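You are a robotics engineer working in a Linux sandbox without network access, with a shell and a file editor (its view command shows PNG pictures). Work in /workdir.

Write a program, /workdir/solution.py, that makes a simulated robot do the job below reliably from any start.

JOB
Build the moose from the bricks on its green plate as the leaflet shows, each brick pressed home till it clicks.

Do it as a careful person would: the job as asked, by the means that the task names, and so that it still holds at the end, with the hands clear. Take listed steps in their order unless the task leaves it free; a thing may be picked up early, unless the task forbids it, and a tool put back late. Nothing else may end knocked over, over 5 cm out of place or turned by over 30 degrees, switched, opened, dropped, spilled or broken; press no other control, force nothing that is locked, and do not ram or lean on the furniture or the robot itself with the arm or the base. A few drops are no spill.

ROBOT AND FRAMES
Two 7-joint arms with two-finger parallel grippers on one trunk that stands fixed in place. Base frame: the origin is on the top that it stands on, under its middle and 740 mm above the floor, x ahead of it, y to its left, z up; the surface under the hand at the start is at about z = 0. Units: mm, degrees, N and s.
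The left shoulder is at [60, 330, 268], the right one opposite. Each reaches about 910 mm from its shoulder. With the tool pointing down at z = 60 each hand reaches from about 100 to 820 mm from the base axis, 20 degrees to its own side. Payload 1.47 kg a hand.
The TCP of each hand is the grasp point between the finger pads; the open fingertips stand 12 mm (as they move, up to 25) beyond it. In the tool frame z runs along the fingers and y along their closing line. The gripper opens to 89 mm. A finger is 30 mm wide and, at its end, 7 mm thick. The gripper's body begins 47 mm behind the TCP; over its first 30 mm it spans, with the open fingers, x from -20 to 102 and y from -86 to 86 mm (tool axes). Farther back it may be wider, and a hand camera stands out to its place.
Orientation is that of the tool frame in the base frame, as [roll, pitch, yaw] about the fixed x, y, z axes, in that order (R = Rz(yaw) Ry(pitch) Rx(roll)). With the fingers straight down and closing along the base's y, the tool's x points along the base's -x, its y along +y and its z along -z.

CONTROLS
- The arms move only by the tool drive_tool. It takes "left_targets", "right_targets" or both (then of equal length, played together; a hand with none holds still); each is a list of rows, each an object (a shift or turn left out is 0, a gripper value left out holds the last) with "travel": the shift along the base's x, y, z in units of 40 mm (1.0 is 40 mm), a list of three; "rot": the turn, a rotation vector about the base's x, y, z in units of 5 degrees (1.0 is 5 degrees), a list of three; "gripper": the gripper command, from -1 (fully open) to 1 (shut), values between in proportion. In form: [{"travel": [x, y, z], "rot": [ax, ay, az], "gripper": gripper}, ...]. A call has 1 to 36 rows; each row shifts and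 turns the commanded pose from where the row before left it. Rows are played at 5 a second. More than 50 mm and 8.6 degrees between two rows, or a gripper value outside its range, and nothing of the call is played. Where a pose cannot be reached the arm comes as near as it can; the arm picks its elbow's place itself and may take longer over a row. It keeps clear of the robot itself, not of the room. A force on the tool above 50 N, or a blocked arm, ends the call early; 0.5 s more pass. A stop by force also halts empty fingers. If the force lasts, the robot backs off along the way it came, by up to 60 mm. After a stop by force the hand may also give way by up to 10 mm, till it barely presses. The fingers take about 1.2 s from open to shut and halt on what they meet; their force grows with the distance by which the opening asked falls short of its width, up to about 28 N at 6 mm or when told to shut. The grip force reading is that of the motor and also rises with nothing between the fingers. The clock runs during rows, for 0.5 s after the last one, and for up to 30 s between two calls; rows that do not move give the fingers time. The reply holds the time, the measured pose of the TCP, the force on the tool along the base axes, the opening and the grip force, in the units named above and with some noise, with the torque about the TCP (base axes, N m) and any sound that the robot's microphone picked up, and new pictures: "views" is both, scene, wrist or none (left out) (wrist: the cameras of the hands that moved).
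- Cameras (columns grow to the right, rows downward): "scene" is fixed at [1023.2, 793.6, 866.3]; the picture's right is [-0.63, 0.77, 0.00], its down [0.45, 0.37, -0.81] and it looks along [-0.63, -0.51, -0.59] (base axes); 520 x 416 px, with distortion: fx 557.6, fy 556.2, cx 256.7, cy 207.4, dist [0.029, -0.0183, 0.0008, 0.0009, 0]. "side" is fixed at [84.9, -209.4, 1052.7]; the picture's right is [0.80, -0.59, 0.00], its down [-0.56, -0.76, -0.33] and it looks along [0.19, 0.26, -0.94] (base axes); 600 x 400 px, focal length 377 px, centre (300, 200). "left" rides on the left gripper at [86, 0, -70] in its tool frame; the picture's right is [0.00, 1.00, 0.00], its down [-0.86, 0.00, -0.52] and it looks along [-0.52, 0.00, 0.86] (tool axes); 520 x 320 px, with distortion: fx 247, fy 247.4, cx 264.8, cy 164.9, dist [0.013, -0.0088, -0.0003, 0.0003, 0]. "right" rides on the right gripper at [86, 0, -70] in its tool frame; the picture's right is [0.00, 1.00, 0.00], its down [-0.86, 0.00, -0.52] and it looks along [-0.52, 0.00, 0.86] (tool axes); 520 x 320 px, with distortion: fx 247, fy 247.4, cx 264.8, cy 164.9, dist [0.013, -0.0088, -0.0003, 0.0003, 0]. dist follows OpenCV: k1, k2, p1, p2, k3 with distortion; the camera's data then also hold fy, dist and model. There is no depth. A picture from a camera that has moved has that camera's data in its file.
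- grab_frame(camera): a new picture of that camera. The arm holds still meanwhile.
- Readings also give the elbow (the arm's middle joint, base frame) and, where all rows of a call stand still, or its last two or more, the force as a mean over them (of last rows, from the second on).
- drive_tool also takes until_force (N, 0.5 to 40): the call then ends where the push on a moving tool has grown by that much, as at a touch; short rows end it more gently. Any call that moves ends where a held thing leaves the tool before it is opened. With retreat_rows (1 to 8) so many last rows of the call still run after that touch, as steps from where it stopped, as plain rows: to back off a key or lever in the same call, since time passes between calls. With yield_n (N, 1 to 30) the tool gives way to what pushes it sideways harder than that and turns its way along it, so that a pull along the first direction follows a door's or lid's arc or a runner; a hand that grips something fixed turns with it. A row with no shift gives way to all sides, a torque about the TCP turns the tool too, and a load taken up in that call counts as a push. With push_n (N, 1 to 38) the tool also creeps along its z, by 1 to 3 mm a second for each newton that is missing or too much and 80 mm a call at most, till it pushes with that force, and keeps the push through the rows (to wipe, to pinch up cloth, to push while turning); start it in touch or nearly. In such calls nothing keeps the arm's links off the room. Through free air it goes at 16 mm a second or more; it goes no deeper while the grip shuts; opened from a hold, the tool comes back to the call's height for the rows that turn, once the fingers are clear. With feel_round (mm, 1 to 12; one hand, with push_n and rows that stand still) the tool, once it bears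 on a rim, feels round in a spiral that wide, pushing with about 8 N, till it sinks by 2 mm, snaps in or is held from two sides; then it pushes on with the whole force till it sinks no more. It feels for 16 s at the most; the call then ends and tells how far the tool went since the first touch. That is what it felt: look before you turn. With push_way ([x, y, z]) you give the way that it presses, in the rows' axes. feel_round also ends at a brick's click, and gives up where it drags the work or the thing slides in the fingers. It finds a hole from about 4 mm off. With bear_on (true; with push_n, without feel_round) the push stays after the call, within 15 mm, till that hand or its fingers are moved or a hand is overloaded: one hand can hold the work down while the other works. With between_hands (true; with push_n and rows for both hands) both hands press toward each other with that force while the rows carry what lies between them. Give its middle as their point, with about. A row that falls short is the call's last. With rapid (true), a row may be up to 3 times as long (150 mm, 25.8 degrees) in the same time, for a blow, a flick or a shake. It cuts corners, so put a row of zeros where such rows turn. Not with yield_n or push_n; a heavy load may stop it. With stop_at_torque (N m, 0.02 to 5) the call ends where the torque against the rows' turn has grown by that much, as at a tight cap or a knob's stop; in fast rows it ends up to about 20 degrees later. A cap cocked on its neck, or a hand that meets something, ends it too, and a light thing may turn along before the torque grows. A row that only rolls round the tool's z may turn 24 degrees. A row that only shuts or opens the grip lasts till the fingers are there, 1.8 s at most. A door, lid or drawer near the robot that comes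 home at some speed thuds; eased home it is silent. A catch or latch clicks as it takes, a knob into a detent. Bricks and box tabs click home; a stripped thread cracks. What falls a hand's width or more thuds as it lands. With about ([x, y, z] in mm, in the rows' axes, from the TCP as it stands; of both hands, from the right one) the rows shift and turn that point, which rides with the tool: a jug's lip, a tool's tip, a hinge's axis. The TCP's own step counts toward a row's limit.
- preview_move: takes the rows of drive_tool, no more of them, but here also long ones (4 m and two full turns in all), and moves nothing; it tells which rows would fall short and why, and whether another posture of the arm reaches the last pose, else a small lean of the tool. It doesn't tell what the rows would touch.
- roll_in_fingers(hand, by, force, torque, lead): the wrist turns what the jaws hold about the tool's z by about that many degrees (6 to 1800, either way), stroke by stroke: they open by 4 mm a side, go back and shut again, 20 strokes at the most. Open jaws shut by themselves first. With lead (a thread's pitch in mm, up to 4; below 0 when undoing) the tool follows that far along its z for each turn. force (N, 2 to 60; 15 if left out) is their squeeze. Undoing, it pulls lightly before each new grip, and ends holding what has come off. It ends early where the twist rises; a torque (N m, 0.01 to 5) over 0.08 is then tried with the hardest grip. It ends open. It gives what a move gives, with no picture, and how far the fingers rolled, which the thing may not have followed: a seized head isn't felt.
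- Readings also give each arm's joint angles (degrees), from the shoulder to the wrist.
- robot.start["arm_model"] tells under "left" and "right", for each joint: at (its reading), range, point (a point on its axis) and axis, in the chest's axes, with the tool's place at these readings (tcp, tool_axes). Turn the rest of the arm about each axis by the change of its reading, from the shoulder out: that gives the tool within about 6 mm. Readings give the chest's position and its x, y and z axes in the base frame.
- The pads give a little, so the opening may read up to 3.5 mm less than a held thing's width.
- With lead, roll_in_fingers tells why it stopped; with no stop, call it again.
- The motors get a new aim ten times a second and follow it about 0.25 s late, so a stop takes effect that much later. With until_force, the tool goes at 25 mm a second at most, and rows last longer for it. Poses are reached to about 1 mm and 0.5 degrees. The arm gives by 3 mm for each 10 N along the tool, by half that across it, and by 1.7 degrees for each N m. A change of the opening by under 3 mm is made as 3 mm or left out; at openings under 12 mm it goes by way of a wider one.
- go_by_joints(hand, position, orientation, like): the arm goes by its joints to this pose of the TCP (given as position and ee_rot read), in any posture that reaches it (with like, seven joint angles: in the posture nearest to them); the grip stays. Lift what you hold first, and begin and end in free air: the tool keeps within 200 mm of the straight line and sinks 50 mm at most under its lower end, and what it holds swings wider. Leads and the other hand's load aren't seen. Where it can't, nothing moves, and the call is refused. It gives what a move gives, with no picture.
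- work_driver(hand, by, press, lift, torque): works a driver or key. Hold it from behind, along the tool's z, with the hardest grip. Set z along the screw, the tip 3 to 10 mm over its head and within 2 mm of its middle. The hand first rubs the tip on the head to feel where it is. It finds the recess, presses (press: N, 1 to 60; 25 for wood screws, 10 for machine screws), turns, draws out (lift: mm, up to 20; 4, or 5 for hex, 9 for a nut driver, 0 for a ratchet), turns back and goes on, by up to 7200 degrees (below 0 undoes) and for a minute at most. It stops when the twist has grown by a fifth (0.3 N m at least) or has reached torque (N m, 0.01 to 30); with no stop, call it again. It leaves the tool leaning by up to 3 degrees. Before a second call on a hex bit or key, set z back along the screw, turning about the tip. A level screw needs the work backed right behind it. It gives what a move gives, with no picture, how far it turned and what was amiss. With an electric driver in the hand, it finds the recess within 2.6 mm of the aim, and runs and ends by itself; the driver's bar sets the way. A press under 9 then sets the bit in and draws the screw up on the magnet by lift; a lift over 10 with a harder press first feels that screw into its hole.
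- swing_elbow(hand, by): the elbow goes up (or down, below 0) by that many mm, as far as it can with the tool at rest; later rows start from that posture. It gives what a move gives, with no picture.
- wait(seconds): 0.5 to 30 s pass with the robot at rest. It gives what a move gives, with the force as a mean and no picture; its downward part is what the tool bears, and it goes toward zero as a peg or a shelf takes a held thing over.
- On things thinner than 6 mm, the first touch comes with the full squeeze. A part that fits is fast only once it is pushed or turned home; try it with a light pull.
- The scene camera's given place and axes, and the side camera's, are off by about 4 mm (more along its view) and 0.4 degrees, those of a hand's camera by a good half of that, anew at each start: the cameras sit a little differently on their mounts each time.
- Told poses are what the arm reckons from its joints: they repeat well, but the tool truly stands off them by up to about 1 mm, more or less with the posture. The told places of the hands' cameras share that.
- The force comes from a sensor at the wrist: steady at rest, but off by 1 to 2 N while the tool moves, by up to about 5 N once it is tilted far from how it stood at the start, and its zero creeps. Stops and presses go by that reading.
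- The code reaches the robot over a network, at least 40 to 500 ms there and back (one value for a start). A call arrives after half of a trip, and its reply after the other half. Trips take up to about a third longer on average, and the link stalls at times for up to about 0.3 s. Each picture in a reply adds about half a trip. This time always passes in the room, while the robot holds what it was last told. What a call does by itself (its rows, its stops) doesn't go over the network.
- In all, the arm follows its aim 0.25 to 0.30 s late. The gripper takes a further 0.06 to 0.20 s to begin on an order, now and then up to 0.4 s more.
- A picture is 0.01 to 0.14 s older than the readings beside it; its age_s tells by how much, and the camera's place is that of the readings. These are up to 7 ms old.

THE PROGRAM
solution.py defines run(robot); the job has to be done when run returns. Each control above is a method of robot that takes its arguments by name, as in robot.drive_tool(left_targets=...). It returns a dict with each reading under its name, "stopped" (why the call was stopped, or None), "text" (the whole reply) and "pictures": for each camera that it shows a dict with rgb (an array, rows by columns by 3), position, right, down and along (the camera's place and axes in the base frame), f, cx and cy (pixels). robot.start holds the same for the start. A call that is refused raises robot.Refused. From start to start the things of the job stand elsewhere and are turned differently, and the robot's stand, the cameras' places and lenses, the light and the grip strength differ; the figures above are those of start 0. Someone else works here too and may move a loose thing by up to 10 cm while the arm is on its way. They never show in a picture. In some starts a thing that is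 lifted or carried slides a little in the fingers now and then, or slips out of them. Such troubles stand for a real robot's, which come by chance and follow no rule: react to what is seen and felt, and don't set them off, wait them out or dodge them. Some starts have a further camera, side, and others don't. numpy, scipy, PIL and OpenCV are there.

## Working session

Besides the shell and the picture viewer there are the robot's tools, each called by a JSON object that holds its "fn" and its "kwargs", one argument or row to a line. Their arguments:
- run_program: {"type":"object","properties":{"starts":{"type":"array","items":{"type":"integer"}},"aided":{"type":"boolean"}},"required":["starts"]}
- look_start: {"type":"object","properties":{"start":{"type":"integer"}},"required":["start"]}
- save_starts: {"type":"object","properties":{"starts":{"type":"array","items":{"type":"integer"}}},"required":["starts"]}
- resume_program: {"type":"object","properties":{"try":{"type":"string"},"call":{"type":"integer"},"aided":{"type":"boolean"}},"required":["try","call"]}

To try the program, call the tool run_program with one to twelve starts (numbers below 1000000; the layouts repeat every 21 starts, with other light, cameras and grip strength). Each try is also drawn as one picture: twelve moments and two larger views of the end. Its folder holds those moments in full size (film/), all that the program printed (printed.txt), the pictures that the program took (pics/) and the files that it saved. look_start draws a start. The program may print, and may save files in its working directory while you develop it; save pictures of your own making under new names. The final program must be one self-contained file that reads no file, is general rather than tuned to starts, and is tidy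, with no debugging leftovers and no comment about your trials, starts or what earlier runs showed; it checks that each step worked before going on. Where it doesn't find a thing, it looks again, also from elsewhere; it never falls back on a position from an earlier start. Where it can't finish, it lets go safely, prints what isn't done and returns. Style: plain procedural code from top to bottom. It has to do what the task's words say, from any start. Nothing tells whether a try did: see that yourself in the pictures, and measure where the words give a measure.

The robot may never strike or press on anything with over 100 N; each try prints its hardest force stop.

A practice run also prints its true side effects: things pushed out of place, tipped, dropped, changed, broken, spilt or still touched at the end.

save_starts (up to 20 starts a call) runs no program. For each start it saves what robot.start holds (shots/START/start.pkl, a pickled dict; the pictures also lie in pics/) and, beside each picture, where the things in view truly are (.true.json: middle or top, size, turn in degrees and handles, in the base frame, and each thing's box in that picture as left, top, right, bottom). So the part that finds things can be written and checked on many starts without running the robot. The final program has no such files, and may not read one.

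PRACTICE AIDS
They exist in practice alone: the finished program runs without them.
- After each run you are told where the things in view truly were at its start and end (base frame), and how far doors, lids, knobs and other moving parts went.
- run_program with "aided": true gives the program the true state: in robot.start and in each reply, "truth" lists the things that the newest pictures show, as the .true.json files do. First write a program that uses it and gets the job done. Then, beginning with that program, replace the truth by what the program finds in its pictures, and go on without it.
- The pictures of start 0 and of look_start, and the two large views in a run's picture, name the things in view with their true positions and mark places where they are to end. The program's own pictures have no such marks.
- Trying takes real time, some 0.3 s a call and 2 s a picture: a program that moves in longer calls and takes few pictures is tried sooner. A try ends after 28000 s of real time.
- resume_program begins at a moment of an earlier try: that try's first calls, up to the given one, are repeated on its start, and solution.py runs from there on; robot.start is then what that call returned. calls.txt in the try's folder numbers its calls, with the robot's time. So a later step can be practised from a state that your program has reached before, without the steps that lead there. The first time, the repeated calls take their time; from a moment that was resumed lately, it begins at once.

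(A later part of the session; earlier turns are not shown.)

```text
truly, at the end (base frame, mm): green base plate middle [348.0, -73.0, 14.0], turned 91.0 degrees; grey two-by-two brick middle [217.0, -161.0, 21.0], turned 74.0 degrees; grey two-by-two brick middle [346.0, 156.0, 21.0], turned 1.0 degrees; white two-by-two brick middle [435.0, -205.0, 21.0], turned -23.0 degrees; brown two-by-two brick middle [435.0, 81.0, 21.0], turned 51.0 degrees; brown two-by-two brick middle [465.0, -294.0, 21.0], turned -60.0 degrees; white two-by-two brick middle [460.0, 162.0, 21.0], turned 23.0 degrees; brown two-by-six brick middle [272.0, 376.0, 18.0], turned -30.0 degrees; yellow two-by-two brick middle [135.0, -75.0, 12.0], turned 70.0 degrees; brown two-by-three brick middle [253.0, 8.0, 21.0], turned -106.0 degrees; brown two-by-four brick middle [285.0, 261.0, 21.0], turned -90.0 degrees; brown two-by-two sloped brick middle [451.0, 336.0, 21.0], turned 178.0 degrees; brown two-by-four brick middle [371.0, -472.0, 21.0], turned 84.0 degrees; brown two-by-two brick middle [294.0, 73.0, 21.0], turned 176.0 degrees; black two-by-three sloped brick middle [379.0, -315.0, 21.0], turned 120.0 degrees; beige two-by-six building plate middle [344.0, -390.0, 14.0], turned 1.0 degrees
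gauged (np.float64(206.11712997488593), np.float64(0.3057050219639252))
plate [348. -73.5 9. ] v35 err [0.0, -0.5, 0.3] 0.5 8 [[1.3, -1.2, 2.4, 0.0, -0.1, -0.1], [0.3, 1.7, -6.4, -0.4, 0.1, -0.1]]
  loose 0 [('round', [389, -490, 7], 0.13, 0.08)] missing []
1 2x2 [ 31. -222. 0.] 103.3
   no r [175 110 30 8 -13 -7 0] 0 row 13: meet the robot's body; short by 48.0 mm and 14.
   no r [223 111 31 6 -27 -14 0] 0 row 18: meet the robot's body; short by 43.0 mm and 11.
   no r [175 103 30 -5 -15 -2 0] 12 row 12: meet the robot's body; short by 25.0 mm and 3.0
  move 2x2 left [ 499 -97 30 -145 -13 -7 0] 0 [357. 155. 39.] 141.0
  seen [ 0.7 -0.2 -0.1 -0. -0. 0.5] 0.56 61 v36 err [-0.3, -1.2, -0.4] 0.3 False ['2x2 61', '2x3 50']
  shut 31.6 27.2 [ 0.1 -0.1 -0.2]
  ok [345. 155. 9.]
4 2x2 [ 213. -402. 9.] 181.2
  move 2x2 right [220 -34 39 -25 13 8 0] 0 [ 468. -301. 39.] 181.2
  seen [ 0.1 0.6 -0.1 -0. -0. -1. ] 0.46 51 v37 err [-0.3, -0.3, -0.4] -0.5 False ['2x2 50', '2x2 49']
  shut 31.6 27.2 [0.1 0.3 0.3]
  ok [ 465. -295. 9.]
   no l [543 -83 32 26 0 0 0] 0 row 14: meet the other arm; short by 50.0 mm and 6.0 de
   no l [ 528 -84 32 -154 0 0 0] 0 row 12: meet the other arm; short by 44.0 mm and 11.0 d
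11 2x4 [ 124. -202. 0.] 209.2
  move 2x4 left [484 -86 30 29 -13 -8 0] 0 [285. 266. 39.] 209.2
  seen [ 0.7 0.5 -0.2 0. 0. -0.3] 0.39 74 v38 err [-0.5, -0.2, -0.5] -0.5 False ['2x4 72', '2x3 57']
  shut 31.6 27.2 [ 0.1 -0.1 0.2]
  ok [285. 260. 9.]
END built 0 joints 0 clock 242.2 real 494 cpu 56 MB 261

start 10: the program ran to its end; ended at 201 s after 110 calls; force stops 0; side effects: none; picture: runs/017_start10/film.png
truly, at the start (base frame, mm): green base plate middle [298.0, -23.0, 14.0], turned 91.0 degrees; grey two-by-two brick middle [205.0, 406.0, 21.0], turned -47.0 degrees; grey two-by-two brick middle [254.0, -392.0, 21.0], turned -137.0 degrees; white two-by-two brick middle [369.0, 106.0, 21.0], turned -56.0 degrees; brown two-by-two brick middle [307.0, 163.0, 21.0], turned -90.0 degrees; brown two-by-two brick middle [152.0, 38.0, 21.0], turned -71.0 degrees; white two-by-two brick middle [365.0, 229.0, 21.0], turned 34.0 degrees; brown two-by-six brick middle [84.0, 132.0, 12.0], turned -113.0 degrees; yellow two-by-two brick middle [255.0, 112.0, 21.0], turned -140.0 degrees; brown two-by-three brick middle [181.0, 120.0, 21.0], turned 173.0 degrees; brown two-by-four brick middle [133.0, -96.0, 16.0], turned 91.0 degrees; brown two-by-two sloped brick middle [408.0, 326.0, 21.0], turned -116.0 degrees; brown two-by-four brick middle [327.0, -307.0, 21.0], turned -129.0 degrees; brown two-by-two brick middle [-11.0, 235.0, 12.0], turned 133.0 degrees; black two-by-three sloped brick middle [404.0, -339.0, 21.0], turned 142.0 degrees; beige two-by-six building plate middle [3.0, -133.0, 5.0], turned -85.0 degrees
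truly, at the end (base frame, mm): green base plate middle [298.0, -23.0, 14.0], turned 91.0 degrees; grey two-by-two brick middle [300.0, 290.0, 21.0], turned -90.0 degrees; grey two-by-two brick middle [254.0, -392.0, 21.0], turned -137.0 degrees; white two-by-two brick middle [369.0, 106.0, 21.0], turned -56.0 degrees; brown two-by-two brick middle [307.0, 163.0, 21.0], turned -90.0 degrees; brown two-by-two brick middle [152.0, 38.0, 21.0], turned -71.0 degrees; white two-by-two brick middle [365.0, 229.0, 21.0], turned 34.0 degrees; brown two-by-six brick middle [84.0, 132.0, 12.0], turned -113.0 degrees; yellow two-by-two brick middle [255.0, 112.0, 21.0], turned -140.0 degrees; brown two-by-three brick middle [181.0, 120.0, 21.0], turned 173.0 degrees; brown two-by-four brick middle [133.0, -96.0, 16.0], turned 91.0 degrees; brown two-by-two sloped brick middle [408.0, 326.0, 21.0], turned -116.0 degrees; brown two-by-four brick middle [327.0, -307.0, 21.0], turned -129.0 degrees; brown two-by-two brick middle [-91.0, 285.0, 12.0], turned 130.0 degrees; black two-by-three sloped brick middle [404.0, -339.0, 21.0], turned 142.0 degrees; beige two-by-six building plate middle [3.0, -133.0, 5.0], turned -85.0 degrees
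gauged (np.float64(335.88129316745625), np.float64(0.3835707455560169))
plate [297.8 -23. 9. ] v35 err [-0.2, -0.0, 0.3] 0.4 8 [[1.1, -2.6, -1.2, -0.3, 0.0, 0.1], [0.8, -0.2, 0.6, -0.1, -0.2, 0.0]]
  loose 0 [] missing []
1 2x2 [206. 406. 9.] 93.8
  move 2x2 left [221 31 39 11 -10 11 0] 0 [306. 290. 39.] 130.2
  seen [-0.4 -0.4 -0.1 0. -0. 0.3] 0.41 45 v36 err [0.2, -0.0, -0.4] -0.3 False ['2x2 44', '2x2 42']
  shut 31.6 27.0 [0.2 0. 0.1]
  ok [300. 290. 9.]
3 2x2 [-12. 236. 0.] 148.7
  move 2x2 right [463 93 31 19 28 12 0] 9 [225. 188. 40.] 154.8
  seen [-1.5 -1.4 0. 0. 0. 0.7] 0.45 44 v37 err [-2.4, -0.8, -0.3] 0.6 False ['2x2 44', 'slope 26']
  shut 24.0 0.2 [-0.4 0.1 -0.4]
  loose 18 [] missing [12]
  ok [307. 163. 9.]
12 MISSING
END built 0 joints 0 clock 196.0 real 428 cpu 51 MB 262

start 11: the program ran to its end; ended at 366 s after 210 calls; force stops 0; side effects: none; picture: runs/017_start11/film.png
truly, at the start (base frame, mm): green base plate middle [270.0, 21.0, 14.0], turned -69.0 degrees; grey two-by-two brick middle [61.0, 223.0, 12.0], turned 28.0 degrees; grey two-by-two brick middle [87.0, -153.0, 12.0], turned 61.0 degrees; white two-by-two brick middle [314.0, -232.0, 21.0], turned 150.0 degrees; brown two-by-two brick middle [388.0, -27.0, 21.0], turned -120.0 degrees; brown two-by-two brick middle [198.0, -225.0, 21.0], turned -144.0 degrees; white two-by-two brick middle [345.0, 246.0, 21.0], turned 46.0 degrees; brown two-by-six brick middle [86.0, 33.0, 12.0], turned -89.0 degrees; yellow two-by-two brick middle [22.0, 91.0, 12.0], turned -7.0 degrees; brown two-by-three brick middle [245.0, 420.0, 18.0], turned 150.0 degrees; brown two-by-four brick middle [217.0, -381.0, 21.0], turned 49.0 degrees; brown two-by-two sloped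 brick middle [311.0, 354.0, 21.0], turned -92.0 degrees; brown two-by-four brick middle [386.0, -246.0, 21.0], turned -176.0 degrees; brown two-by-two brick middle [260.0, 272.0, 21.0], turned -20.0 degrees; black two-by-three sloped brick middle [331.0, -408.0, 21.0], turned 23.0 degrees; beige two-by-six building plate middle [276.0, -303.0, 14.0], turned -164.0 degrees
truly, at the end (base frame, mm): green base plate middle [270.0, 21.0, 14.0], turned -69.0 degrees; grey two-by-two brick middle [393.0, 177.0, 21.0], turned -30.0 degrees; grey two-by-two brick middle [87.0, -153.0, 12.0], turned 61.0 degrees; white two-by-two brick middle [314.0, -232.0, 21.0], turned 149.0 degrees; brown two-by-two brick middle [388.0, -27.0, 21.0], turned -120.0 degrees; brown two-by-two brick middle [198.0, -225.0, 21.0], turned -144.0 degrees; white two-by-two brick middle [345.0, 246.0, 21.0], turned 46.0 degrees; brown two-by-six brick middle [359.0, -163.0, 21.0], turned -120.0 degrees; yellow two-by-two brick middle [22.0, 91.0, 12.0], turned -7.0 degrees; brown two-by-three brick middle [245.0, 420.0, 18.0], turned 150.0 degrees; brown two-by-four brick middle [405.0, -340.0, 21.0], turned 60.0 degrees; brown two-by-two sloped brick middle [311.0, 354.0, 21.0], turned -92.0 degrees; brown two-by-four brick middle [386.0, -246.0, 21.0], turned -176.0 degrees; brown two-by-two brick middle [260.0, 272.0, 21.0], turned -20.0 degrees; black two-by-three sloped brick middle [331.0, -408.0, 21.0], turned 22.0 degrees; beige two-by-six building plate middle [276.0, -303.0, 14.0], turned -165.0 degrees
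0.5] -0.6 False ['2x4 101', '2x6 74']
  shut 63.6 27.7 [ 0.3 -0.1 0.9]
  ok [ 406. -340. 9.]
   no l [520 -93 32 104 0 0 0] 0 row 14: meet the other arm; short by 116.0 mm and 12.0 
   no l [520 -93 32 -76 0 0 0] 0 row 15: meet the other arm; short by 115.0 mm and 28.0 
15 slope [ 28. -190. 0.] 205.8
  move slope left [493 -88 30 -64 -7 13 0] 8 [417. 71. 39.] 205.8
  seen [0.1 0.8 0.1 0. 0. 0.3] 0.39 37 v39 False ['slope 37', '2x2 13']
  shut 32.0 19.4 [0.4 0.2 1.9]
  ok [421. 64. 9.]
17 round [153. 423. 0.] 232.9
  move round left [186 37 30 -18 -5 14 0] 0 [231. 197. 39.] 232.9
  seen [-0.6 0.2 -0.1 0. 0. 0.8] 0.33 16 v40 False ['2x6 30', 'long slope 20']
  loose 18 [('round', [152, 423, 0], 1.0, 0.23)] missing []
  ok [159. 86. 9.]
18 round [152. 423. 0.] 245.3
  move round left [185 37 30 -18 -5 14 0] 0 [231. 197. 39.] 245.3
  seen [ 0.1 -0.1 -0.1 0. 0. -1.2] 0.33 16 v43 True []
  stopped left stopped in row 5 (left hand): the force on the tool changed by as much as was asked; the c [1.5 1.3 6.9 0.2 0.2 0.3]
  loose 18 [('round', [153, 423, 0], 1.0, 0.24), ('slope', [135, 360, 6], 0.89, 0.1), ('round', [160, 409, 8], -0.0, 0.11)] missing []
18 round [153. 423. 0.] 274.0
  move round left [186 37 30 -18 -5 14 0] 0 [231. 197. 39.] 274.0
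  seen [-0.5 -0.7 -0.1 0. 0. 0.4] 0.35 17 v46 True []
  stopped left stopped in row 5 (left hand): the force on the tool changed by as much as was asked; the c [ 1.7 0.2 6.7 -0.2 -0.3 0.1]
  loose 18 [('round', [153, 423, 0], 1.0, 0.26), ('slope', [135, 360, 5], 0.89, 0.13), ('round', [159, 409, 8], -0.0, 0.11)] missing []
18 round [153. 423. 0.] 299.7
  move round left [186 37 30 -18 -5 14 0] 0 [231. 197. 39.] 299.7
  seen [-0.3 -0.5 -0.1 0. 0. 1.8] 0.35 17 v49 True []
  stopped left stopped in row 5 (left hand): the force on the tool changed by as much as was asked; the c [ 1.4 0.9 6.5 -0.2 -0.2 0.1]
  loose 18 [('round', [153, 424, 0], 1.0, 0.27), ('slope', [135, 360, 5], 0.89, 0.11), ('round', [159, 409, 8], -0.0, 0.12)] missing []
18 round [153. 424. 0.] 325.2
  move round left [186 37 30 -18 -5 14 0] 0 [231. 197. 39.] 325.2
  seen [-0.1 -0.7 -0.1 0. 0. 0.5] 0.33 17 v52 True []
  stopped left stopped in row 5 (left hand): the force on the tool changed by as much as was asked; the c [ 1.2 0.7 6.7 -0. 0.1 -0.2]
  loose 18 [('slope', [135, 360, 4], 0.91, 0.16), ('round', [153, 424, 0], 1.0, 0.27), ('round', [159, 409, 8], -0.0, 0.14)] missing []
  ok [159. 86. 9.]
END built 0 joints 0 clock 365.9 real 696 cpu 113 MB 262

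start 16: the program ran to its end; ended at 308 s after 154 calls; force stops 0; side effects: none; picture: runs/017_start16/film.png
truly, at the start (base frame, mm): green base plate middle [298.0, -223.0, 14.0], turned 91.0 degrees; grey two-by-two brick middle [181.0, -151.0, 21.0], turned -28.0 degrees; grey two-by-two brick middle [71.0, -115.0, 12.0], turned -126.0 degrees; white two-by-two brick middle [301.0, -407.0, 21.0], turned 68.0 degrees; brown two-by-two brick middle [362.0, -80.0, 21.0], turned -139.0 degrees; brown two-by-two brick middle [93.0, -246.0, 12.0], turned -121.0 degrees; white two-by-two brick middle [368.0, 61.0, 21.0], turned 2.0 degrees; brown two-by-six brick middle [7.0, 148.0, 12.0], turned 38.0 degrees; yellow two-by-two brick middle [129.0, 103.0, 16.0], turned -109.0 degrees; brown two-by-three brick middle [199.0, -86.0, 21.0], turned 123.0 degrees; brown two-by-four brick middle [178.0, -596.0, 21.0], turned 31.0 degrees; brown two-by-two sloped brick middle [346.0, 162.0, 21.0], turned 127.0 degrees; brown two-by-four brick middle [394.0, -553.0, 21.0], turned -178.0 degrees; brown two-by-two brick middle [192.0, -234.0, 21.0], turned -170.0 degrees; black two-by-three sloped brick middle [406.0, -497.0, 21.0], turned -32.0 degrees; beige two-by-six building plate middle [22.0, -453.0, 5.0], turned -65.0 degrees
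truly, at the end (base frame, mm): green base plate middle [298.0, -223.0, 14.0], turned 91.0 degrees; grey two-by-two brick middle [181.0, -151.0, 21.0], turned -28.0 degrees; grey two-by-two brick middle [71.0, -115.0, 12.0], turned -126.0 degrees; white two-by-two brick middle [301.0, -407.0, 21.0], turned 68.0 degrees; brown two-by-two brick middle [362.0, -80.0, 21.0], turned -139.0 degrees; brown two-by-two brick middle [422.0, -30.0, 21.0], turned -59.0 degrees; white two-by-two brick middle [368.0, 61.0, 21.0], turned 2.0 degrees; brown two-by-six brick middle [7.0, 148.0, 12.0], turned 38.0 degrees; yellow two-by-two brick middle [129.0, 103.0, 16.0], turned -109.0 degrees; brown two-by-three brick middle [199.0, -86.0, 21.0], turned 123.0 degrees; brown two-by-four brick middle [178.0, -596.0, 21.0], turned 31.0 degrees; brown two-by-two sloped brick middle [346.0, 162.0, 21.0], turned 127.0 degrees; brown two-by-four brick middle [394.0, -553.0, 21.0], turned -178.0 degrees; brown two-by-two brick middle [285.0, -25.0, 21.0], turned 150.0 degrees; black two-by-three sloped brick middle [406.0, -497.0, 21.0], turned -32.0 degrees; beige two-by-six building plate middle [269.0, 110.0, 14.0], turned 0.0 degrees
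 no l [579 -77 41 -4 0 0 0] 0 row 16: meet the other arm; short by 29.0 mm and 5.0 de
   no l [579 -77 41 86 0 0 0] 0 row 14: meet the other arm; short by 17.0 mm and 2.0 de
   no l [579 -77 41 -94 0 0 0] 0 row 15: meet the other arm; short by 18.0 mm and 4.0 de
3 2x2 [ 192. -234. 9.] 153.4
  move 2x2 right [268 25 40 -16 -5 30 0] 0 [296. -31. 40.] 153.4
  seen [ 0. -0.2 -0.2 -0. 0. 0.4] 0.40 41 v36 err [-0.1, -0.4, -0.5] -0.3 False ['2x2 41', '2x3 38']
  shut 31.7 21.2 [ 0.8 0.3 -0.3]
3 2x2 [ 92. -246. 0.] 179.4
  move 2x2 right [207 74 31 5 -29 6 0] 12 [411. -9. 40.] 179.4
  seen [ 0.1 0.1 -0.3 -0. 0. 0.2] 0.44 52 v37 err [-0.7, -0.3, -0.6] -0.0 False ['2x2 52', '2x3 47']
  shut 31.9 21.9 [ 1.1 -0.1 -0.9]
  ok [419. -24. 9.]
   no r [481 96 32 -59 0 0 0] 0 row 4: meet the other arm; short by 42.0 mm and 9.0 deg
   no r [481 96 32 121 0 0 0] 0 row 4: meet the other arm; short by 49.0 mm and 12.0 de
   no l [ 190 -107 32 -36 0 0 0] 0 (True, False)
   no l [ 190 -107 32 144 0 0 0] 0 row 10: meet the robot's body; short by 13.0 mm and 0.0
6 2x6 [ 6. 148. 0.] 213.5
   no r [481 96 28 -59 0 0 0] 0 row 19: meet the other arm; short by 52.0 mm and 5.0 de
   no r [510 91 30 -54 -9 12 0] 0 row 15: meet the other arm; short by 88.0 mm and 2.0 de
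   no r [481 96 28 -41 0 0 0] 11 row 19: meet the other arm; short by 52.0 mm and 1.0 de
   no r [481 96 28 -77 0 0 0] 11 row 19: meet the other arm; short by 52.0 mm and 8.0 de
   no r [498 90 30 -70 -5 14 0] 11 row 15: meet the other arm; short by 53.0 mm and 1.0 de
  move 2x6 right [457 102 30 -64 9 -12 0] 0 [270. 110. 39.] 213.5
  missed right [ 4.9 0.5 0.4 0. 0.1 -0.1] ["right hand out of reach, approached as far as the arm can: row 30 (row 30: the arm would meet the robot's body; short by 6.0 mm and 0.0 degrees)"]
  ok [ 6. 148. 0.]
   no r [568 60 41 68 0 0 0] 0 row 2: meet the other arm; short by 108.0 mm and 28.0 d
   no r [ 568 60 41 -112 0 0 0] 0 row 2: meet the other arm; short by 109.0 mm and 28.0 d
14 flat [ 22. -454. 0.] 235.3
  move flat right [177 -94 30 30 14 6 0] 0 [276. 110. 39.] 235.3
  seen [ 0.3 0.1 0. 0.1 0. -0.1] 0.34 78 v38 err [0.3, -0.4, 0.3] 0.2 False ['flat 78', '2x3 23']
  shut 31.7 21.1 [-0.4 -0.3 0.7]
  ok [270. 110. 9.]
17 round [71. 30. 0.] 272.4
  move round right [450 77 31 -36 -20 22 0] 0 [244. 5. 40.] 272.4
  seen [-0.3 0.2 -0. 0. 0. 0.1] 0.49 25 v39 False ['round 25', 'round 13']
  shut 15.6 19.9 [ 0.7 0. -1.2]
  ok [225. 5. 9.]
END built 0 joints 0 clock 307.9 real 567 cpu 57 MB 260

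start 20: the program ran to its end; ended at 165 s after 89 calls; force stops 0; side effects: none; picture: runs/017_start20/film.png
truly, at the start (base frame, mm): green base plate middle [299.0, 37.0, 14.0], turned -176.0 degrees; grey two-by-two brick middle [269.0, 131.0, 21.0], turned -176.0 degrees; grey two-by-two brick middle [273.0, -388.0, 21.0], turned -110.0 degrees; white two-by-two brick middle [395.0, -125.0, 21.0], turned -27.0 degrees; brown two-by-two brick middle [418.0, 169.0, 21.0], turned -130.0 degrees; brown two-by-two brick middle [291.0, -55.0, 21.0], turned -99.0 degrees; white two-by-two brick middle [455.0, 303.0, 21.0], turned 103.0 degrees; brown two-by-six brick middle [234.0, 422.0, 21.0], turned 90.0 degrees; yellow two-by-two brick middle [194.0, 212.0, 19.0], turned -122.0 degrees; brown two-by-three brick middle [355.0, 267.0, 21.0], turned 36.0 degrees; brown two-by-four brick middle [237.0, -88.0, 21.0], turned 81.0 degrees; brown two-by-two sloped brick middle [418.0, 447.0, 17.0], turned -1.0 degrees; brown two-by-four brick middle [358.0, -397.0, 21.0], turned 50.0 degrees; brown two-by-two brick middle [340.0, 452.0, 17.0], turned -40.0 degrees; black two-by-three sloped brick middle [448.0, -337.0, 21.0], turned 50.0 degrees; beige two-by-six building plate middle [98.0, -87.0, 5.0], turned 70.0 degrees
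truly, at the end (base frame, mm): green base plate middle [299.0, 37.0, 14.0], turned -176.0 degrees; grey two-by-two brick middle [269.0, 131.0, 21.0], turned -176.0 degrees; grey two-by-two brick middle [273.0, -388.0, 21.0], turned -110.0 degrees; white two-by-two brick middle [395.0, -125.0, 21.0], turned -27.0 degrees; brown two-by-two brick middle [418.0, 169.0, 21.0], turned -130.0 degrees; brown two-by-two brick middle [291.0, -55.0, 21.0], turned -99.0 degrees; white two-by-two brick middle [455.0, 303.0, 21.0], turned 103.0 degrees; brown two-by-six brick middle [234.0, 422.0, 21.0], turned 90.0 degrees; yellow two-by-two brick middle [270.0, 215.0, 21.0], turned -90.0 degrees; brown two-by-three brick middle [355.0, 267.0, 21.0], turned 36.0 degrees; brown two-by-four brick middle [237.0, -88.0, 21.0], turned 81.0 degrees; brown two-by-two sloped brick middle [418.0, 447.0, 17.0], turned -1.0 degrees; brown two-by-four brick middle [358.0, -397.0, 21.0], turned 50.0 degrees; brown two-by-two brick middle [340.0, 452.0, 17.0], turned -40.0 degrees; black two-by-three sloped brick middle [448.0, -337.0, 21.0], turned 50.0 degrees; beige two-by-six building plate middle [98.0, -87.0, 5.0], turned 70.0 degrees
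gauged (np.float64(292.3610901258529), np.float64(0.3544126071590137))
plate [299.2 36.9 9. ] v35 err [0.2, -0.1, 0.3] 0.3 8 [[-1.2, 0.3, 0.4, -0.1, 0.2, -0.0], [3.1, -3.9, 2.4, -0.1, -0.1, -0.3]]
  loose 0 [] missing []
7 2x2 [199. 212. 9.] 133.3
  move 2x2 left [234 -50 41 19 16 4 0] 0 [282. 215. 40.] 133.3
  seen [ 0.4 -0.2 -0.7 -0.8 -0.8 0.2] 0.34 34 v36 err [0.5, -0.4, -0.2] -0.1 False ['2x2 35', '2x2 34']
  shut 31.6 21.4 [ 0. 0.2 -0.1]
  ok [271. 215. 9.]
15 slope [83. 31. 0.] 162.7
   no r [479 88 31 5 -30 -1 0] 11 row 12: meet the other arm; short by 94.0 mm and 18.0 d
   no l [182 -85 31 -2 -30 -1 0] 11 row 8: joint 4 at its end (1 is at the shoulder); short by 34.0 mm an
  NO WAY
END built 0 joints 0 clock 162.7 real 408 cpu 51 MB 260

start 2: the program ran to its end; ended at 821 s after 410 calls; force stops 0; side effects: none; picture: runs/017_start2/film.png
truly, at the start (base frame, mm): green base plate middle [302.0, 25.0, 14.0], turned 93.0 degrees; grey two-by-two brick middle [78.0, 169.0, 12.0], turned 41.0 degrees; grey two-by-two brick middle [256.0, -126.0, 21.0], turned -10.0 degrees; white two-by-two brick middle [459.0, -75.0, 21.0], turned -116.0 degrees; brown two-by-two brick middle [400.0, -130.0, 21.0], turned 115.0 degrees; brown two-by-two brick middle [209.0, -236.0, 21.0], turned -130.0 degrees; white two-by-two brick middle [455.0, 324.0, 21.0], turned 4.0 degrees; brown two-by-six brick middle [328.0, 310.0, 21.0], turned 48.0 degrees; yellow two-by-two brick middle [207.0, 4.0, 21.0], turned -3.0 degrees; brown two-by-three brick middle [313.0, 425.0, 18.0], turned 72.0 degrees; brown two-by-four brick middle [160.0, -73.0, 12.0], turned -107.0 degrees; brown two-by-two sloped brick middle [403.0, 307.0, 21.0], turned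 101.0 degrees; brown two-by-four brick middle [378.0, -251.0, 21.0], turned -69.0 degrees; brown two-by-two brick middle [233.0, 359.0, 21.0], turned 61.0 degrees; black two-by-three sloped brick middle [372.0, -423.0, 21.0], turned 169.0 degrees; beige two-by-six building plate middle [237.0, -350.0, 14.0], turned 102.0 degrees
truly, at the end (base frame, mm): green base plate middle [302.0, 28.0, 14.0], turned 93.0 degrees; grey two-by-two brick middle [78.0, 169.0, 12.0], turned 41.0 degrees; grey two-by-two brick middle [256.0, -126.0, 21.0], turned -10.0 degrees; white two-by-two brick middle [473.0, 92.0, 25.0], turned -22.0 degrees; brown two-by-two brick middle [399.0, -54.0, 21.0], turned 43.0 degrees; brown two-by-two brick middle [317.0, 45.0, 27.0], turned -177.0 degrees; white two-by-two brick middle [310.0, -3.0, 31.0], turned -104.0 degrees; brown two-by-six brick middle [328.0, 310.0, 21.0], turned 48.0 degrees; yellow two-by-two brick middle [207.0, 4.0, 21.0], turned -3.0 degrees; brown two-by-three brick middle [313.0, 425.0, 18.0], turned 72.0 degrees; brown two-by-four brick middle [150.0, -76.0, 12.0], turned -103.0 degrees; brown two-by-two sloped brick middle [367.0, 186.0, 21.0], turned -137.0 degrees; brown two-by-four brick middle [378.0, -251.0, 21.0], turned -69.0 degrees; brown two-by-two brick middle [233.0, 359.0, 21.0], turned 61.0 degrees; black two-by-three sloped brick middle [372.0, -423.0, 21.0], turned 169.0 degrees; beige two-by-six building plate middle [318.0, 45.0, 40.0], turned -177.0 degrees
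se 14 [('round', [158, 26, 0], 1.0, 0.23), ('round', [-1, 66, 8], -0.0, 0.1)] missing []
4 beige round [221. 97. 9.] right -1.4 t 407.0 762
  seen [ 0. -0. -0. 0. -0. 0.5] 0.49 24 v52 False ['flat 33', 'round 23']
  loose 14 [('round', [221, 97, 9], 1.0, 0.42)] missing []
4 beige round [158. 26. 0.] right -1.1 t 453.4 805
  seen [ 0.2 0.1 -0. 0. 0. -0.4] 0.31 15 v56 True []
  shut 15.6 17.1 [-0.4 0.4 -0.2]
  load [-0.5 0.4 -0.1 0. 0.2 -0. ] 0.42
  model [-0.2 -0.5 0.2 -0. -0.1 -0.5] 0.31 [0.3 0.03 0.02 0.19 0.09] v57 err [-0.2, -0.1, 0.5] 0.1
   ['heard: pop']
  push 4.2/6(-0.02) 3.6/6(-0.09) POP from [ 0.3 -0.1] drift [ 0.7 -0.4] [ 0.8 -0.1]
  load [ 0.2 0. -0.1 0. 0.5 -0. ] 0.37
  model [ 0.9 0.2 0.3 -0.1 0.1 -0.1] 0.23 [0.24 0.01 0.01 0.1 0.06] v58 err [0.7, 0.1, 0.6] -0.1
  bearing [ 0.5 -0.6 4.2 -0. 0.3 -0. ] [ 0.3 -0. -0.5 0. 0. -0. ]
  push 2.5/4(-0.03) 0.5/4(-0.06) from [-0.3 -0.4] drift [-0.2 0.2] [0.8 1.1]
  model [-0.5 -0.1 0.7 -0.1 0.4 0.1] 0.35 [0.37 0.09 0.07 0.12 0.07] v59 err [0.2, -0.0, 1.0] 0.1
  push 0.7/4(-0.02) 0.2/11(0.06) CLICK from [-0.2 -0.6] drift [-0.1 0.2] [-1.2 -2.1]
5 beige round [221. 97. 9.] right -1.5 t 507.4 892
  seen [ 0.2 -0.1 0. -0. 0. -0.1] 0.43 21 v60 True []
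  load [-0. 0.2 -0.1 0. -0.1 -0. ] 0.42
  model [-0.4 0.3 0.4 0. 0. 0.1] 0.34 [ 0.36 -0. -0.03 0.13 0.1 ] v61 err [0.7, 0.3, 0.7] 0.1
  push 1.8/3(0.05) 0.5/4(0.05) from [-0.4 -0. ] drift [-0.2 -0.7] [-0.3 0.9]
  model [-0.4 -0.1 0.3 0.1 -0.1 -0.1] 0.35 [ 0.33 -0.05 -0.01 0.09 0.08] v62 err [0.3, 0.1, 0.6] 0.0
   ['heard: click, click']
  push 0.3/4(-0.01) -0.6/10(0.03) CLICK, CLICK from [-0.5 0.3] drift [ 0.7 -0.4] [-0.6 -1.3]
MINI 6 6 541.3
  seen [-0.7 0.2 -0. 0. -0. 0.3] 0.47 53 v63 err [-0.8, -0.3, -0.3] -0.0 False ['2x2 53', 'slope 35']
DROP 2x2 model True [317. 34. 131.] views 64 67 591.5
  seen [ 0. 0.8 -0.4 -0.1 0. 0.4] 0.38 67 v67 err [-0.6, 0.1, -0.7] 0.3 False ['2x4 67', '2x3 45']
DROP 2x4 lean False [159. -72. 39.] views 68 71 644.9
  seen [ 0. 0.4 -0.1 0. 0. 0.5] 0.41 36 v71 err [-0.1, 0.2, -0.4] -0.0 False ['slope 37', 'long slope 30']
DROP slope lean True [361. 216. 90.] views 72 75 690.0
  seen [-0.1 0.1 0.2 -0. 0. -0. ] 0.46 53 v75 err [0.2, -0.4, -0.1] -0.3 False ['2x2 53', 'slope 38']
DROP 2x2 lean True [440. 51. 89.] views 76 79 749.9
  seen [-0.4 0.1 0. 0. -0. 0.5] 0.30 34 v79 err [-0.2, -0.6, -0.3] 0.3 False ['2x2 35', '2x3 25']
DROP 2x2 plate True [332. -15. 131.] views 80 83 813.6
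END built 6 joints 6 clock 820.6 real 1210 cpu 77 MB 262

start 3: the program crashed; ended at 599 s after 367 calls; force stops 0; side effects: none; picture: runs/017_start3/film.png
truly, at the start (base frame, mm): green base plate middle [348.0, 127.0, 14.0], turned 91.0 degrees; grey two-by-two brick middle [187.0, 520.0, 17.0], turned -178.0 degrees; grey two-by-two brick middle [115.0, 142.0, 12.0], turned -136.0 degrees; white two-by-two brick middle [359.0, -34.0, 21.0], turned -77.0 degrees; brown two-by-two brick middle [452.0, 27.0, 21.0], turned -52.0 degrees; brown two-by-two brick middle [256.0, 129.0, 21.0], turned 170.0 degrees; white two-by-two brick middle [440.0, 523.0, 21.0], turned 93.0 degrees; brown two-by-six brick middle [291.0, 426.0, 21.0], turned 59.0 degrees; yellow two-by-two brick middle [214.0, 407.0, 21.0], turned 91.0 degrees; brown two-by-three brick middle [344.0, 333.0, 21.0], turned -11.0 degrees; brown two-by-four brick middle [153.0, 16.0, 12.0], turned -31.0 degrees; brown two-by-two sloped brick middle [384.0, 557.0, 21.0], turned 64.0 degrees; brown two-by-four brick middle [395.0, -106.0, 21.0], turned 29.0 degrees; brown two-by-two brick middle [187.0, 202.0, 17.0], turned -122.0 degrees; black two-by-three sloped brick middle [451.0, -187.0, 21.0], turned 100.0 degrees; beige two-by-six building plate middle [335.0, -262.0, 14.0], turned -179.0 degrees
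truly, at the end (base frame, mm): green base plate middle [347.0, 127.0, 14.0], turned 93.0 degrees; grey two-by-two brick middle [187.0, 520.0, 17.0], turned -179.0 degrees; grey two-by-two brick middle [115.0, 142.0, 12.0], turned -136.0 degrees; white two-by-two brick middle [359.0, -34.0, 21.0], turned -77.0 degrees; brown two-by-two brick middle [363.0, 143.0, 27.0], turned 3.0 degrees; brown two-by-two brick middle [253.0, -95.0, 21.0], turned 151.0 degrees; white two-by-two brick middle [353.0, 67.0, 31.0], turned 64.0 degrees; brown two-by-six brick middle [291.0, 426.0, 21.0], turned 59.0 degrees; yellow two-by-two brick middle [431.0, 101.0, 21.0], turned -87.0 degrees; brown two-by-three brick middle [335.0, 334.0, 21.0], turned -12.0 degrees; brown two-by-four brick middle [159.0, 15.0, 12.0], turned -36.0 degrees; brown two-by-two sloped brick middle [374.0, 233.0, 15.0], turned -158.0 degrees; brown two-by-four brick middle [395.0, -106.0, 21.0], turned 29.0 degrees; brown two-by-two brick middle [187.0, 202.0, 17.0], turned -122.0 degrees; black two-by-three sloped brick middle [451.0, -187.0, 21.0], turned 100.0 degrees; beige two-by-six building plate middle [363.0, 143.0, 40.0], turned -177.0 degrees
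 thud']
DROP 2x2 model True [366. 127. 129.] views 55 58 410.8
  seen [ 0.2 1.2 -0.2 0. 0. 0. ] 0.45 77 v58 err [-1.2, 1.0, -0.5] 0.2 False ['2x4 77', '2x6 53']
  unwind left [-11.3, 3.0, 78.1, 144.4, 7.9, 47.5, 30.4]
DROP 2x4 lean False [161. 12. 39.] views 59 62 454.7
  seen [ 0.1 -0.8 -0.2 -0. 0. -0.1] 0.37 35 v62 err [-1.1, -1.2, -0.5] -0.5 False ['slope 39', '2x2 36']
  stopped left stopped in row 19 (left hand): the arm was blocked (hand on something outside); the comman [10.5 -2.5 88.7 -0.1 -3. 0.3]
   ['the left wrist leant on something, up to 7 N', 'heard: thud', 'hardest press of base, trunk or arm so far: 52 N', 'stops so far: 1']
DROP slope lean False [426. 326. 187.] views 63 66 493.6
  seen [-0. 0.4 0. -0. -0. 0.1] 0.42 48 v66 err [-1.1, 0.7, -0.3] 0.4 False ['2x2 48', '2x3 33']
  unwind left [-97.6, -43.6, 132.4, 93.5, 51.9, 102.0, 19.0]
DROP 2x2 lean True [264. -84. 90.] views 67 70 541.6
  seen [-0.2 -0.1 -0. 0. -0. -0. ] 0.55 62 v70 err [-1.5, -0.7, -0.3] -0.5 False ['2x2 62', '2x3 45']
   ['heard: thud', 'hardest press of base, trunk or arm so far: 52 N', 'stops so far: 1']
DROP 2x2 plate True [351. 68. 131.] views 71 74 577.9
  seen [-3. -0.2 -0.1 0. -0. -0.7] 0.02 3 v74 err [5.2, -1.3, -0.4] 0.1 False ['2x3 67', '2x4 51']
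Traceback (most recent call last):
  File "solution.py", line 1709, in run
    if plan and pick(plan, thing): break
                ~~~~^^^^^^^^^^^^^
  File "solution.py", line 1358, in pick
    look_around(expected[:3, 3], 150, [view])
    ~~~~~~~~~~~^^^^^^^^^^^^^^^^^^^^^^^^^^^^^^
  File "solution.py", line 1080, in look_around
    update_loose(views, work_region(SCENE['mat']) & (np.linalg.norm((cells - place)[..., :2], axis=-1) < radius), 10)
    ~~~~~~~~~~~~^^^^^^^^^^^^^^^^^^^^^^^^^^^^^^^^^^^^^^^^^^^^^^^^^^^^^^^^^^^^^^^^^^^^^^^^^^^^^^^^^^^^^^^^^^^^^^^^^^^^^
  File "solution.py", line 1036, in update_loose
    wanted = sort_out()
  File "solution.py", line 1112, in sort_out
    things = match_up(SCENE['loose'], to_build())
  File "solution.py", line 646, in match_up
    return [things[k] if k < len(things) else None for k in linear_sum_assignment(-merit)[1]]
                                                            ~~~~~~~~~~~~~~~~~~~~~^^^^^^^^
ValueError: expected a matrix (2-D array), got a 1 array

start 5: the program ran to its end; ended at 830 s after 476 calls; force stops 0; side effects: none; picture: runs/017_start5/film.png
truly, at the start (base frame, mm): green base plate middle [310.0, -84.0, 14.0], turned -178.0 degrees; grey two-by-two brick middle [104.0, 48.0, 12.0], turned -39.0 degrees; grey two-by-two brick middle [186.0, -357.0, 17.0], turned -101.0 degrees; white two-by-two brick middle [357.0, -191.0, 21.0], turned 147.0 degrees; brown two-by-two brick middle [446.0, -113.0, 21.0], turned 166.0 degrees; brown two-by-two brick middle [251.0, 1.0, 21.0], turned -161.0 degrees; white two-by-two brick middle [374.0, 182.0, 21.0], turned -18.0 degrees; brown two-by-six brick middle [15.0, 220.0, 12.0], turned 135.0 degrees; yellow two-by-two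 brick middle [145.0, -10.0, 12.0], turned 165.0 degrees; brown two-by-three brick middle [324.0, 53.0, 21.0], turned 53.0 degrees; brown two-by-four brick middle [118.0, -182.0, 12.0], turned 137.0 degrees; brown two-by-two sloped brick middle [395.0, 347.0, 21.0], turned -73.0 degrees; brown two-by-four brick middle [429.0, -341.0, 21.0], turned 43.0 degrees; brown two-by-two brick middle [277.0, 137.0, 21.0], turned -91.0 degrees; black two-by-three sloped brick middle [373.0, -435.0, 21.0], turned -159.0 degrees; beige two-by-six building plate middle [288.0, -415.0, 14.0], turned 91.0 degrees
truly, at the end (base frame, mm): green base plate middle [310.0, -85.0, 14.0], turned -178.0 degrees; grey two-by-two brick middle [104.0, 48.0, 12.0], turned -39.0 degrees; grey two-by-two brick middle [186.0, -357.0, 17.0], turned -101.0 degrees; white two-by-two brick middle [357.0, -191.0, 21.0], turned 147.0 degrees; brown two-by-two brick middle [384.0, -167.0, 21.0], turned -33.0 degrees; brown two-by-two brick middle [258.0, 236.0, 21.0], turned 42.0 degrees; white two-by-two brick middle [247.0, -95.0, 31.0], turned -74.0 degrees; brown two-by-six brick middle [15.0, 220.0, 12.0], turned 135.0 degrees; yellow two-by-two brick middle [145.0, -10.0, 12.0], turned 165.0 degrees; brown two-by-three brick middle [234.0, -195.0, 21.0], turned 113.0 degrees; brown two-by-four brick middle [118.0, -182.0, 12.0], turned 137.0 degrees; brown two-by-two sloped brick middle [347.0, 230.0, 25.0], turned 177.0 degrees; brown two-by-four brick middle [349.0, -247.0, 21.0], turned -63.0 degrees; brown two-by-two brick middle [327.0, -100.0, 27.0], turned -88.0 degrees; black two-by-three sloped brick middle [373.0, -435.0, 21.0], turned -159.0 degrees; beige two-by-six building plate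 middle [327.0, -100.0, 40.0], turned -88.0 degrees
s was asked; the  [-0.6 0.4 1.5 -0. -0.1 -0.1]
  loose 13 [('round', [189, 73, 0], 1.0, 0.38)] missing []
5 beige round [189. 73. 0.] right -1.6 t 444.2 757
  seen [-0. 0.2 -0. -0. -0. 0. ] 0.29 14 v64 True []
  stopped right stopped in row 5 (right hand): the force on the tool changed by as much as was asked; the  [0.5 0.5 1.7 0. 0.1 0.1]
  loose 13 [('round', [189, 72, 0], 1.0, 0.31)] missing []
5 beige round [189. 72. 0.] None t 487.5 795
  move round right [419 73 29 -54 0 0 0] 0 [270. 89. 38.] 487.5
  seen [ 0.2 0.4 0. -0. -0. -0.5] 0.36 17 v68 True []
  stopped right stopped in row 5 (right hand): the force on the tool changed by as much as was asked; the  [ 0.2 0.5 4.8 -0.2 -0.1 -0.2]
  loose 13 [('round', [189, 73, 0], 1.0, 0.33)] missing []
5 beige round [189. 73. 0.] right -1.6 t 530.2 841
  seen [-0.3 0. -0. -0. -0. 0.2] 0.32 15 v72 True []
  stopped right stopped in row 5 (right hand): the force on the tool changed by as much as was asked; the  [-0.2 0.1 1.8 0. -0.1 -0.1]
  loose 13 [('round', [189, 72, 0], 1.0, 0.36)] missing []
MINI 5 5 573.4
  seen [-0.4 0. -0.1 -0. -0. 0.2] 0.45 51 v76 err [-0.1, -0.1, -0.4] -0.1 False ['2x2 51', 'slope 34']
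DROP 2x2 model True [338. -82. 130.] views 77 80 607.0
  seen [-0.1 0. -0. -0. -0. -0.1] 0.56 101 v80 err [-0.1, -0.3, -0.3] -0.2 False ['2x4 101', '2x3 78']
DROP 2x4 lean True [ 368. -284. 101.] views 81 84 639.3
  seen [-0.4 0.8 -0.1 -0. -0. -0. ] 0.49 47 v84 err [0.3, 0.4, -0.4] 0.3 False ['slope 48', 'slope 47']
DROP slope lean True [347. 260. 89.] views 85 88 675.0
  seen [-0. 0.7 -0.1 0. 0. 0.1] 0.56 61 v88 err [0.1, -0.0, -0.4] -0.1 False ['2x2 61', '2x3 39']
  stopped right stopped in row 3 (right hand): the force on the tool changed by as much as was asked; the  [ 4.2 -3.3 20.1 0.2 0.2 -0.1]
  loose 10 [('2x2', [357, -191, 9], 1.0, 0.51), ('2x6', [342, -232, 9], 1.0, 0.2), ('2x2', [384, -167, 9], 1.0, 0.42), ('round', [335, -146, 9], 1.0, 0.27)] missing []
  seen [ 0.3 -0.1 -0.1 -0. -0. 0.3] 0.38 44 v92 err [0.3, 0.1, -0.4] -0.3 False ['2x2 44', '2x3 31']
DROP 2x2 lean True [262. 154. 101.] views 93 96 744.4
  seen [-0.8 0.4 -0.1 -0. -0. -0.6] 0.55 63 v96 err [-0.3, 0.1, -0.4] -0.6 False ['2x2 63', '2x3 37']
   ['heard: thud']
DROP 2x2 plate True [249. -94. 131.] views 97 100 781.1
  seen [ 0.1 -0.1 -0. -0. -0. -0.2] 0.44 67 v100 err [0.2, 0.0, -0.3] 0.1 False ['2x3 67', '2x4 51']
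DROP 2x3 model True [308. -75. 133.] views 101 104 825.3
END built 5 joints 5 clock 830.3 real 1147 cpu 107 MB 260

start 7: the program ran to its end; ended at 666 s after 379 calls; force stops 0; side effects: none; picture: runs/017_start7/film.png
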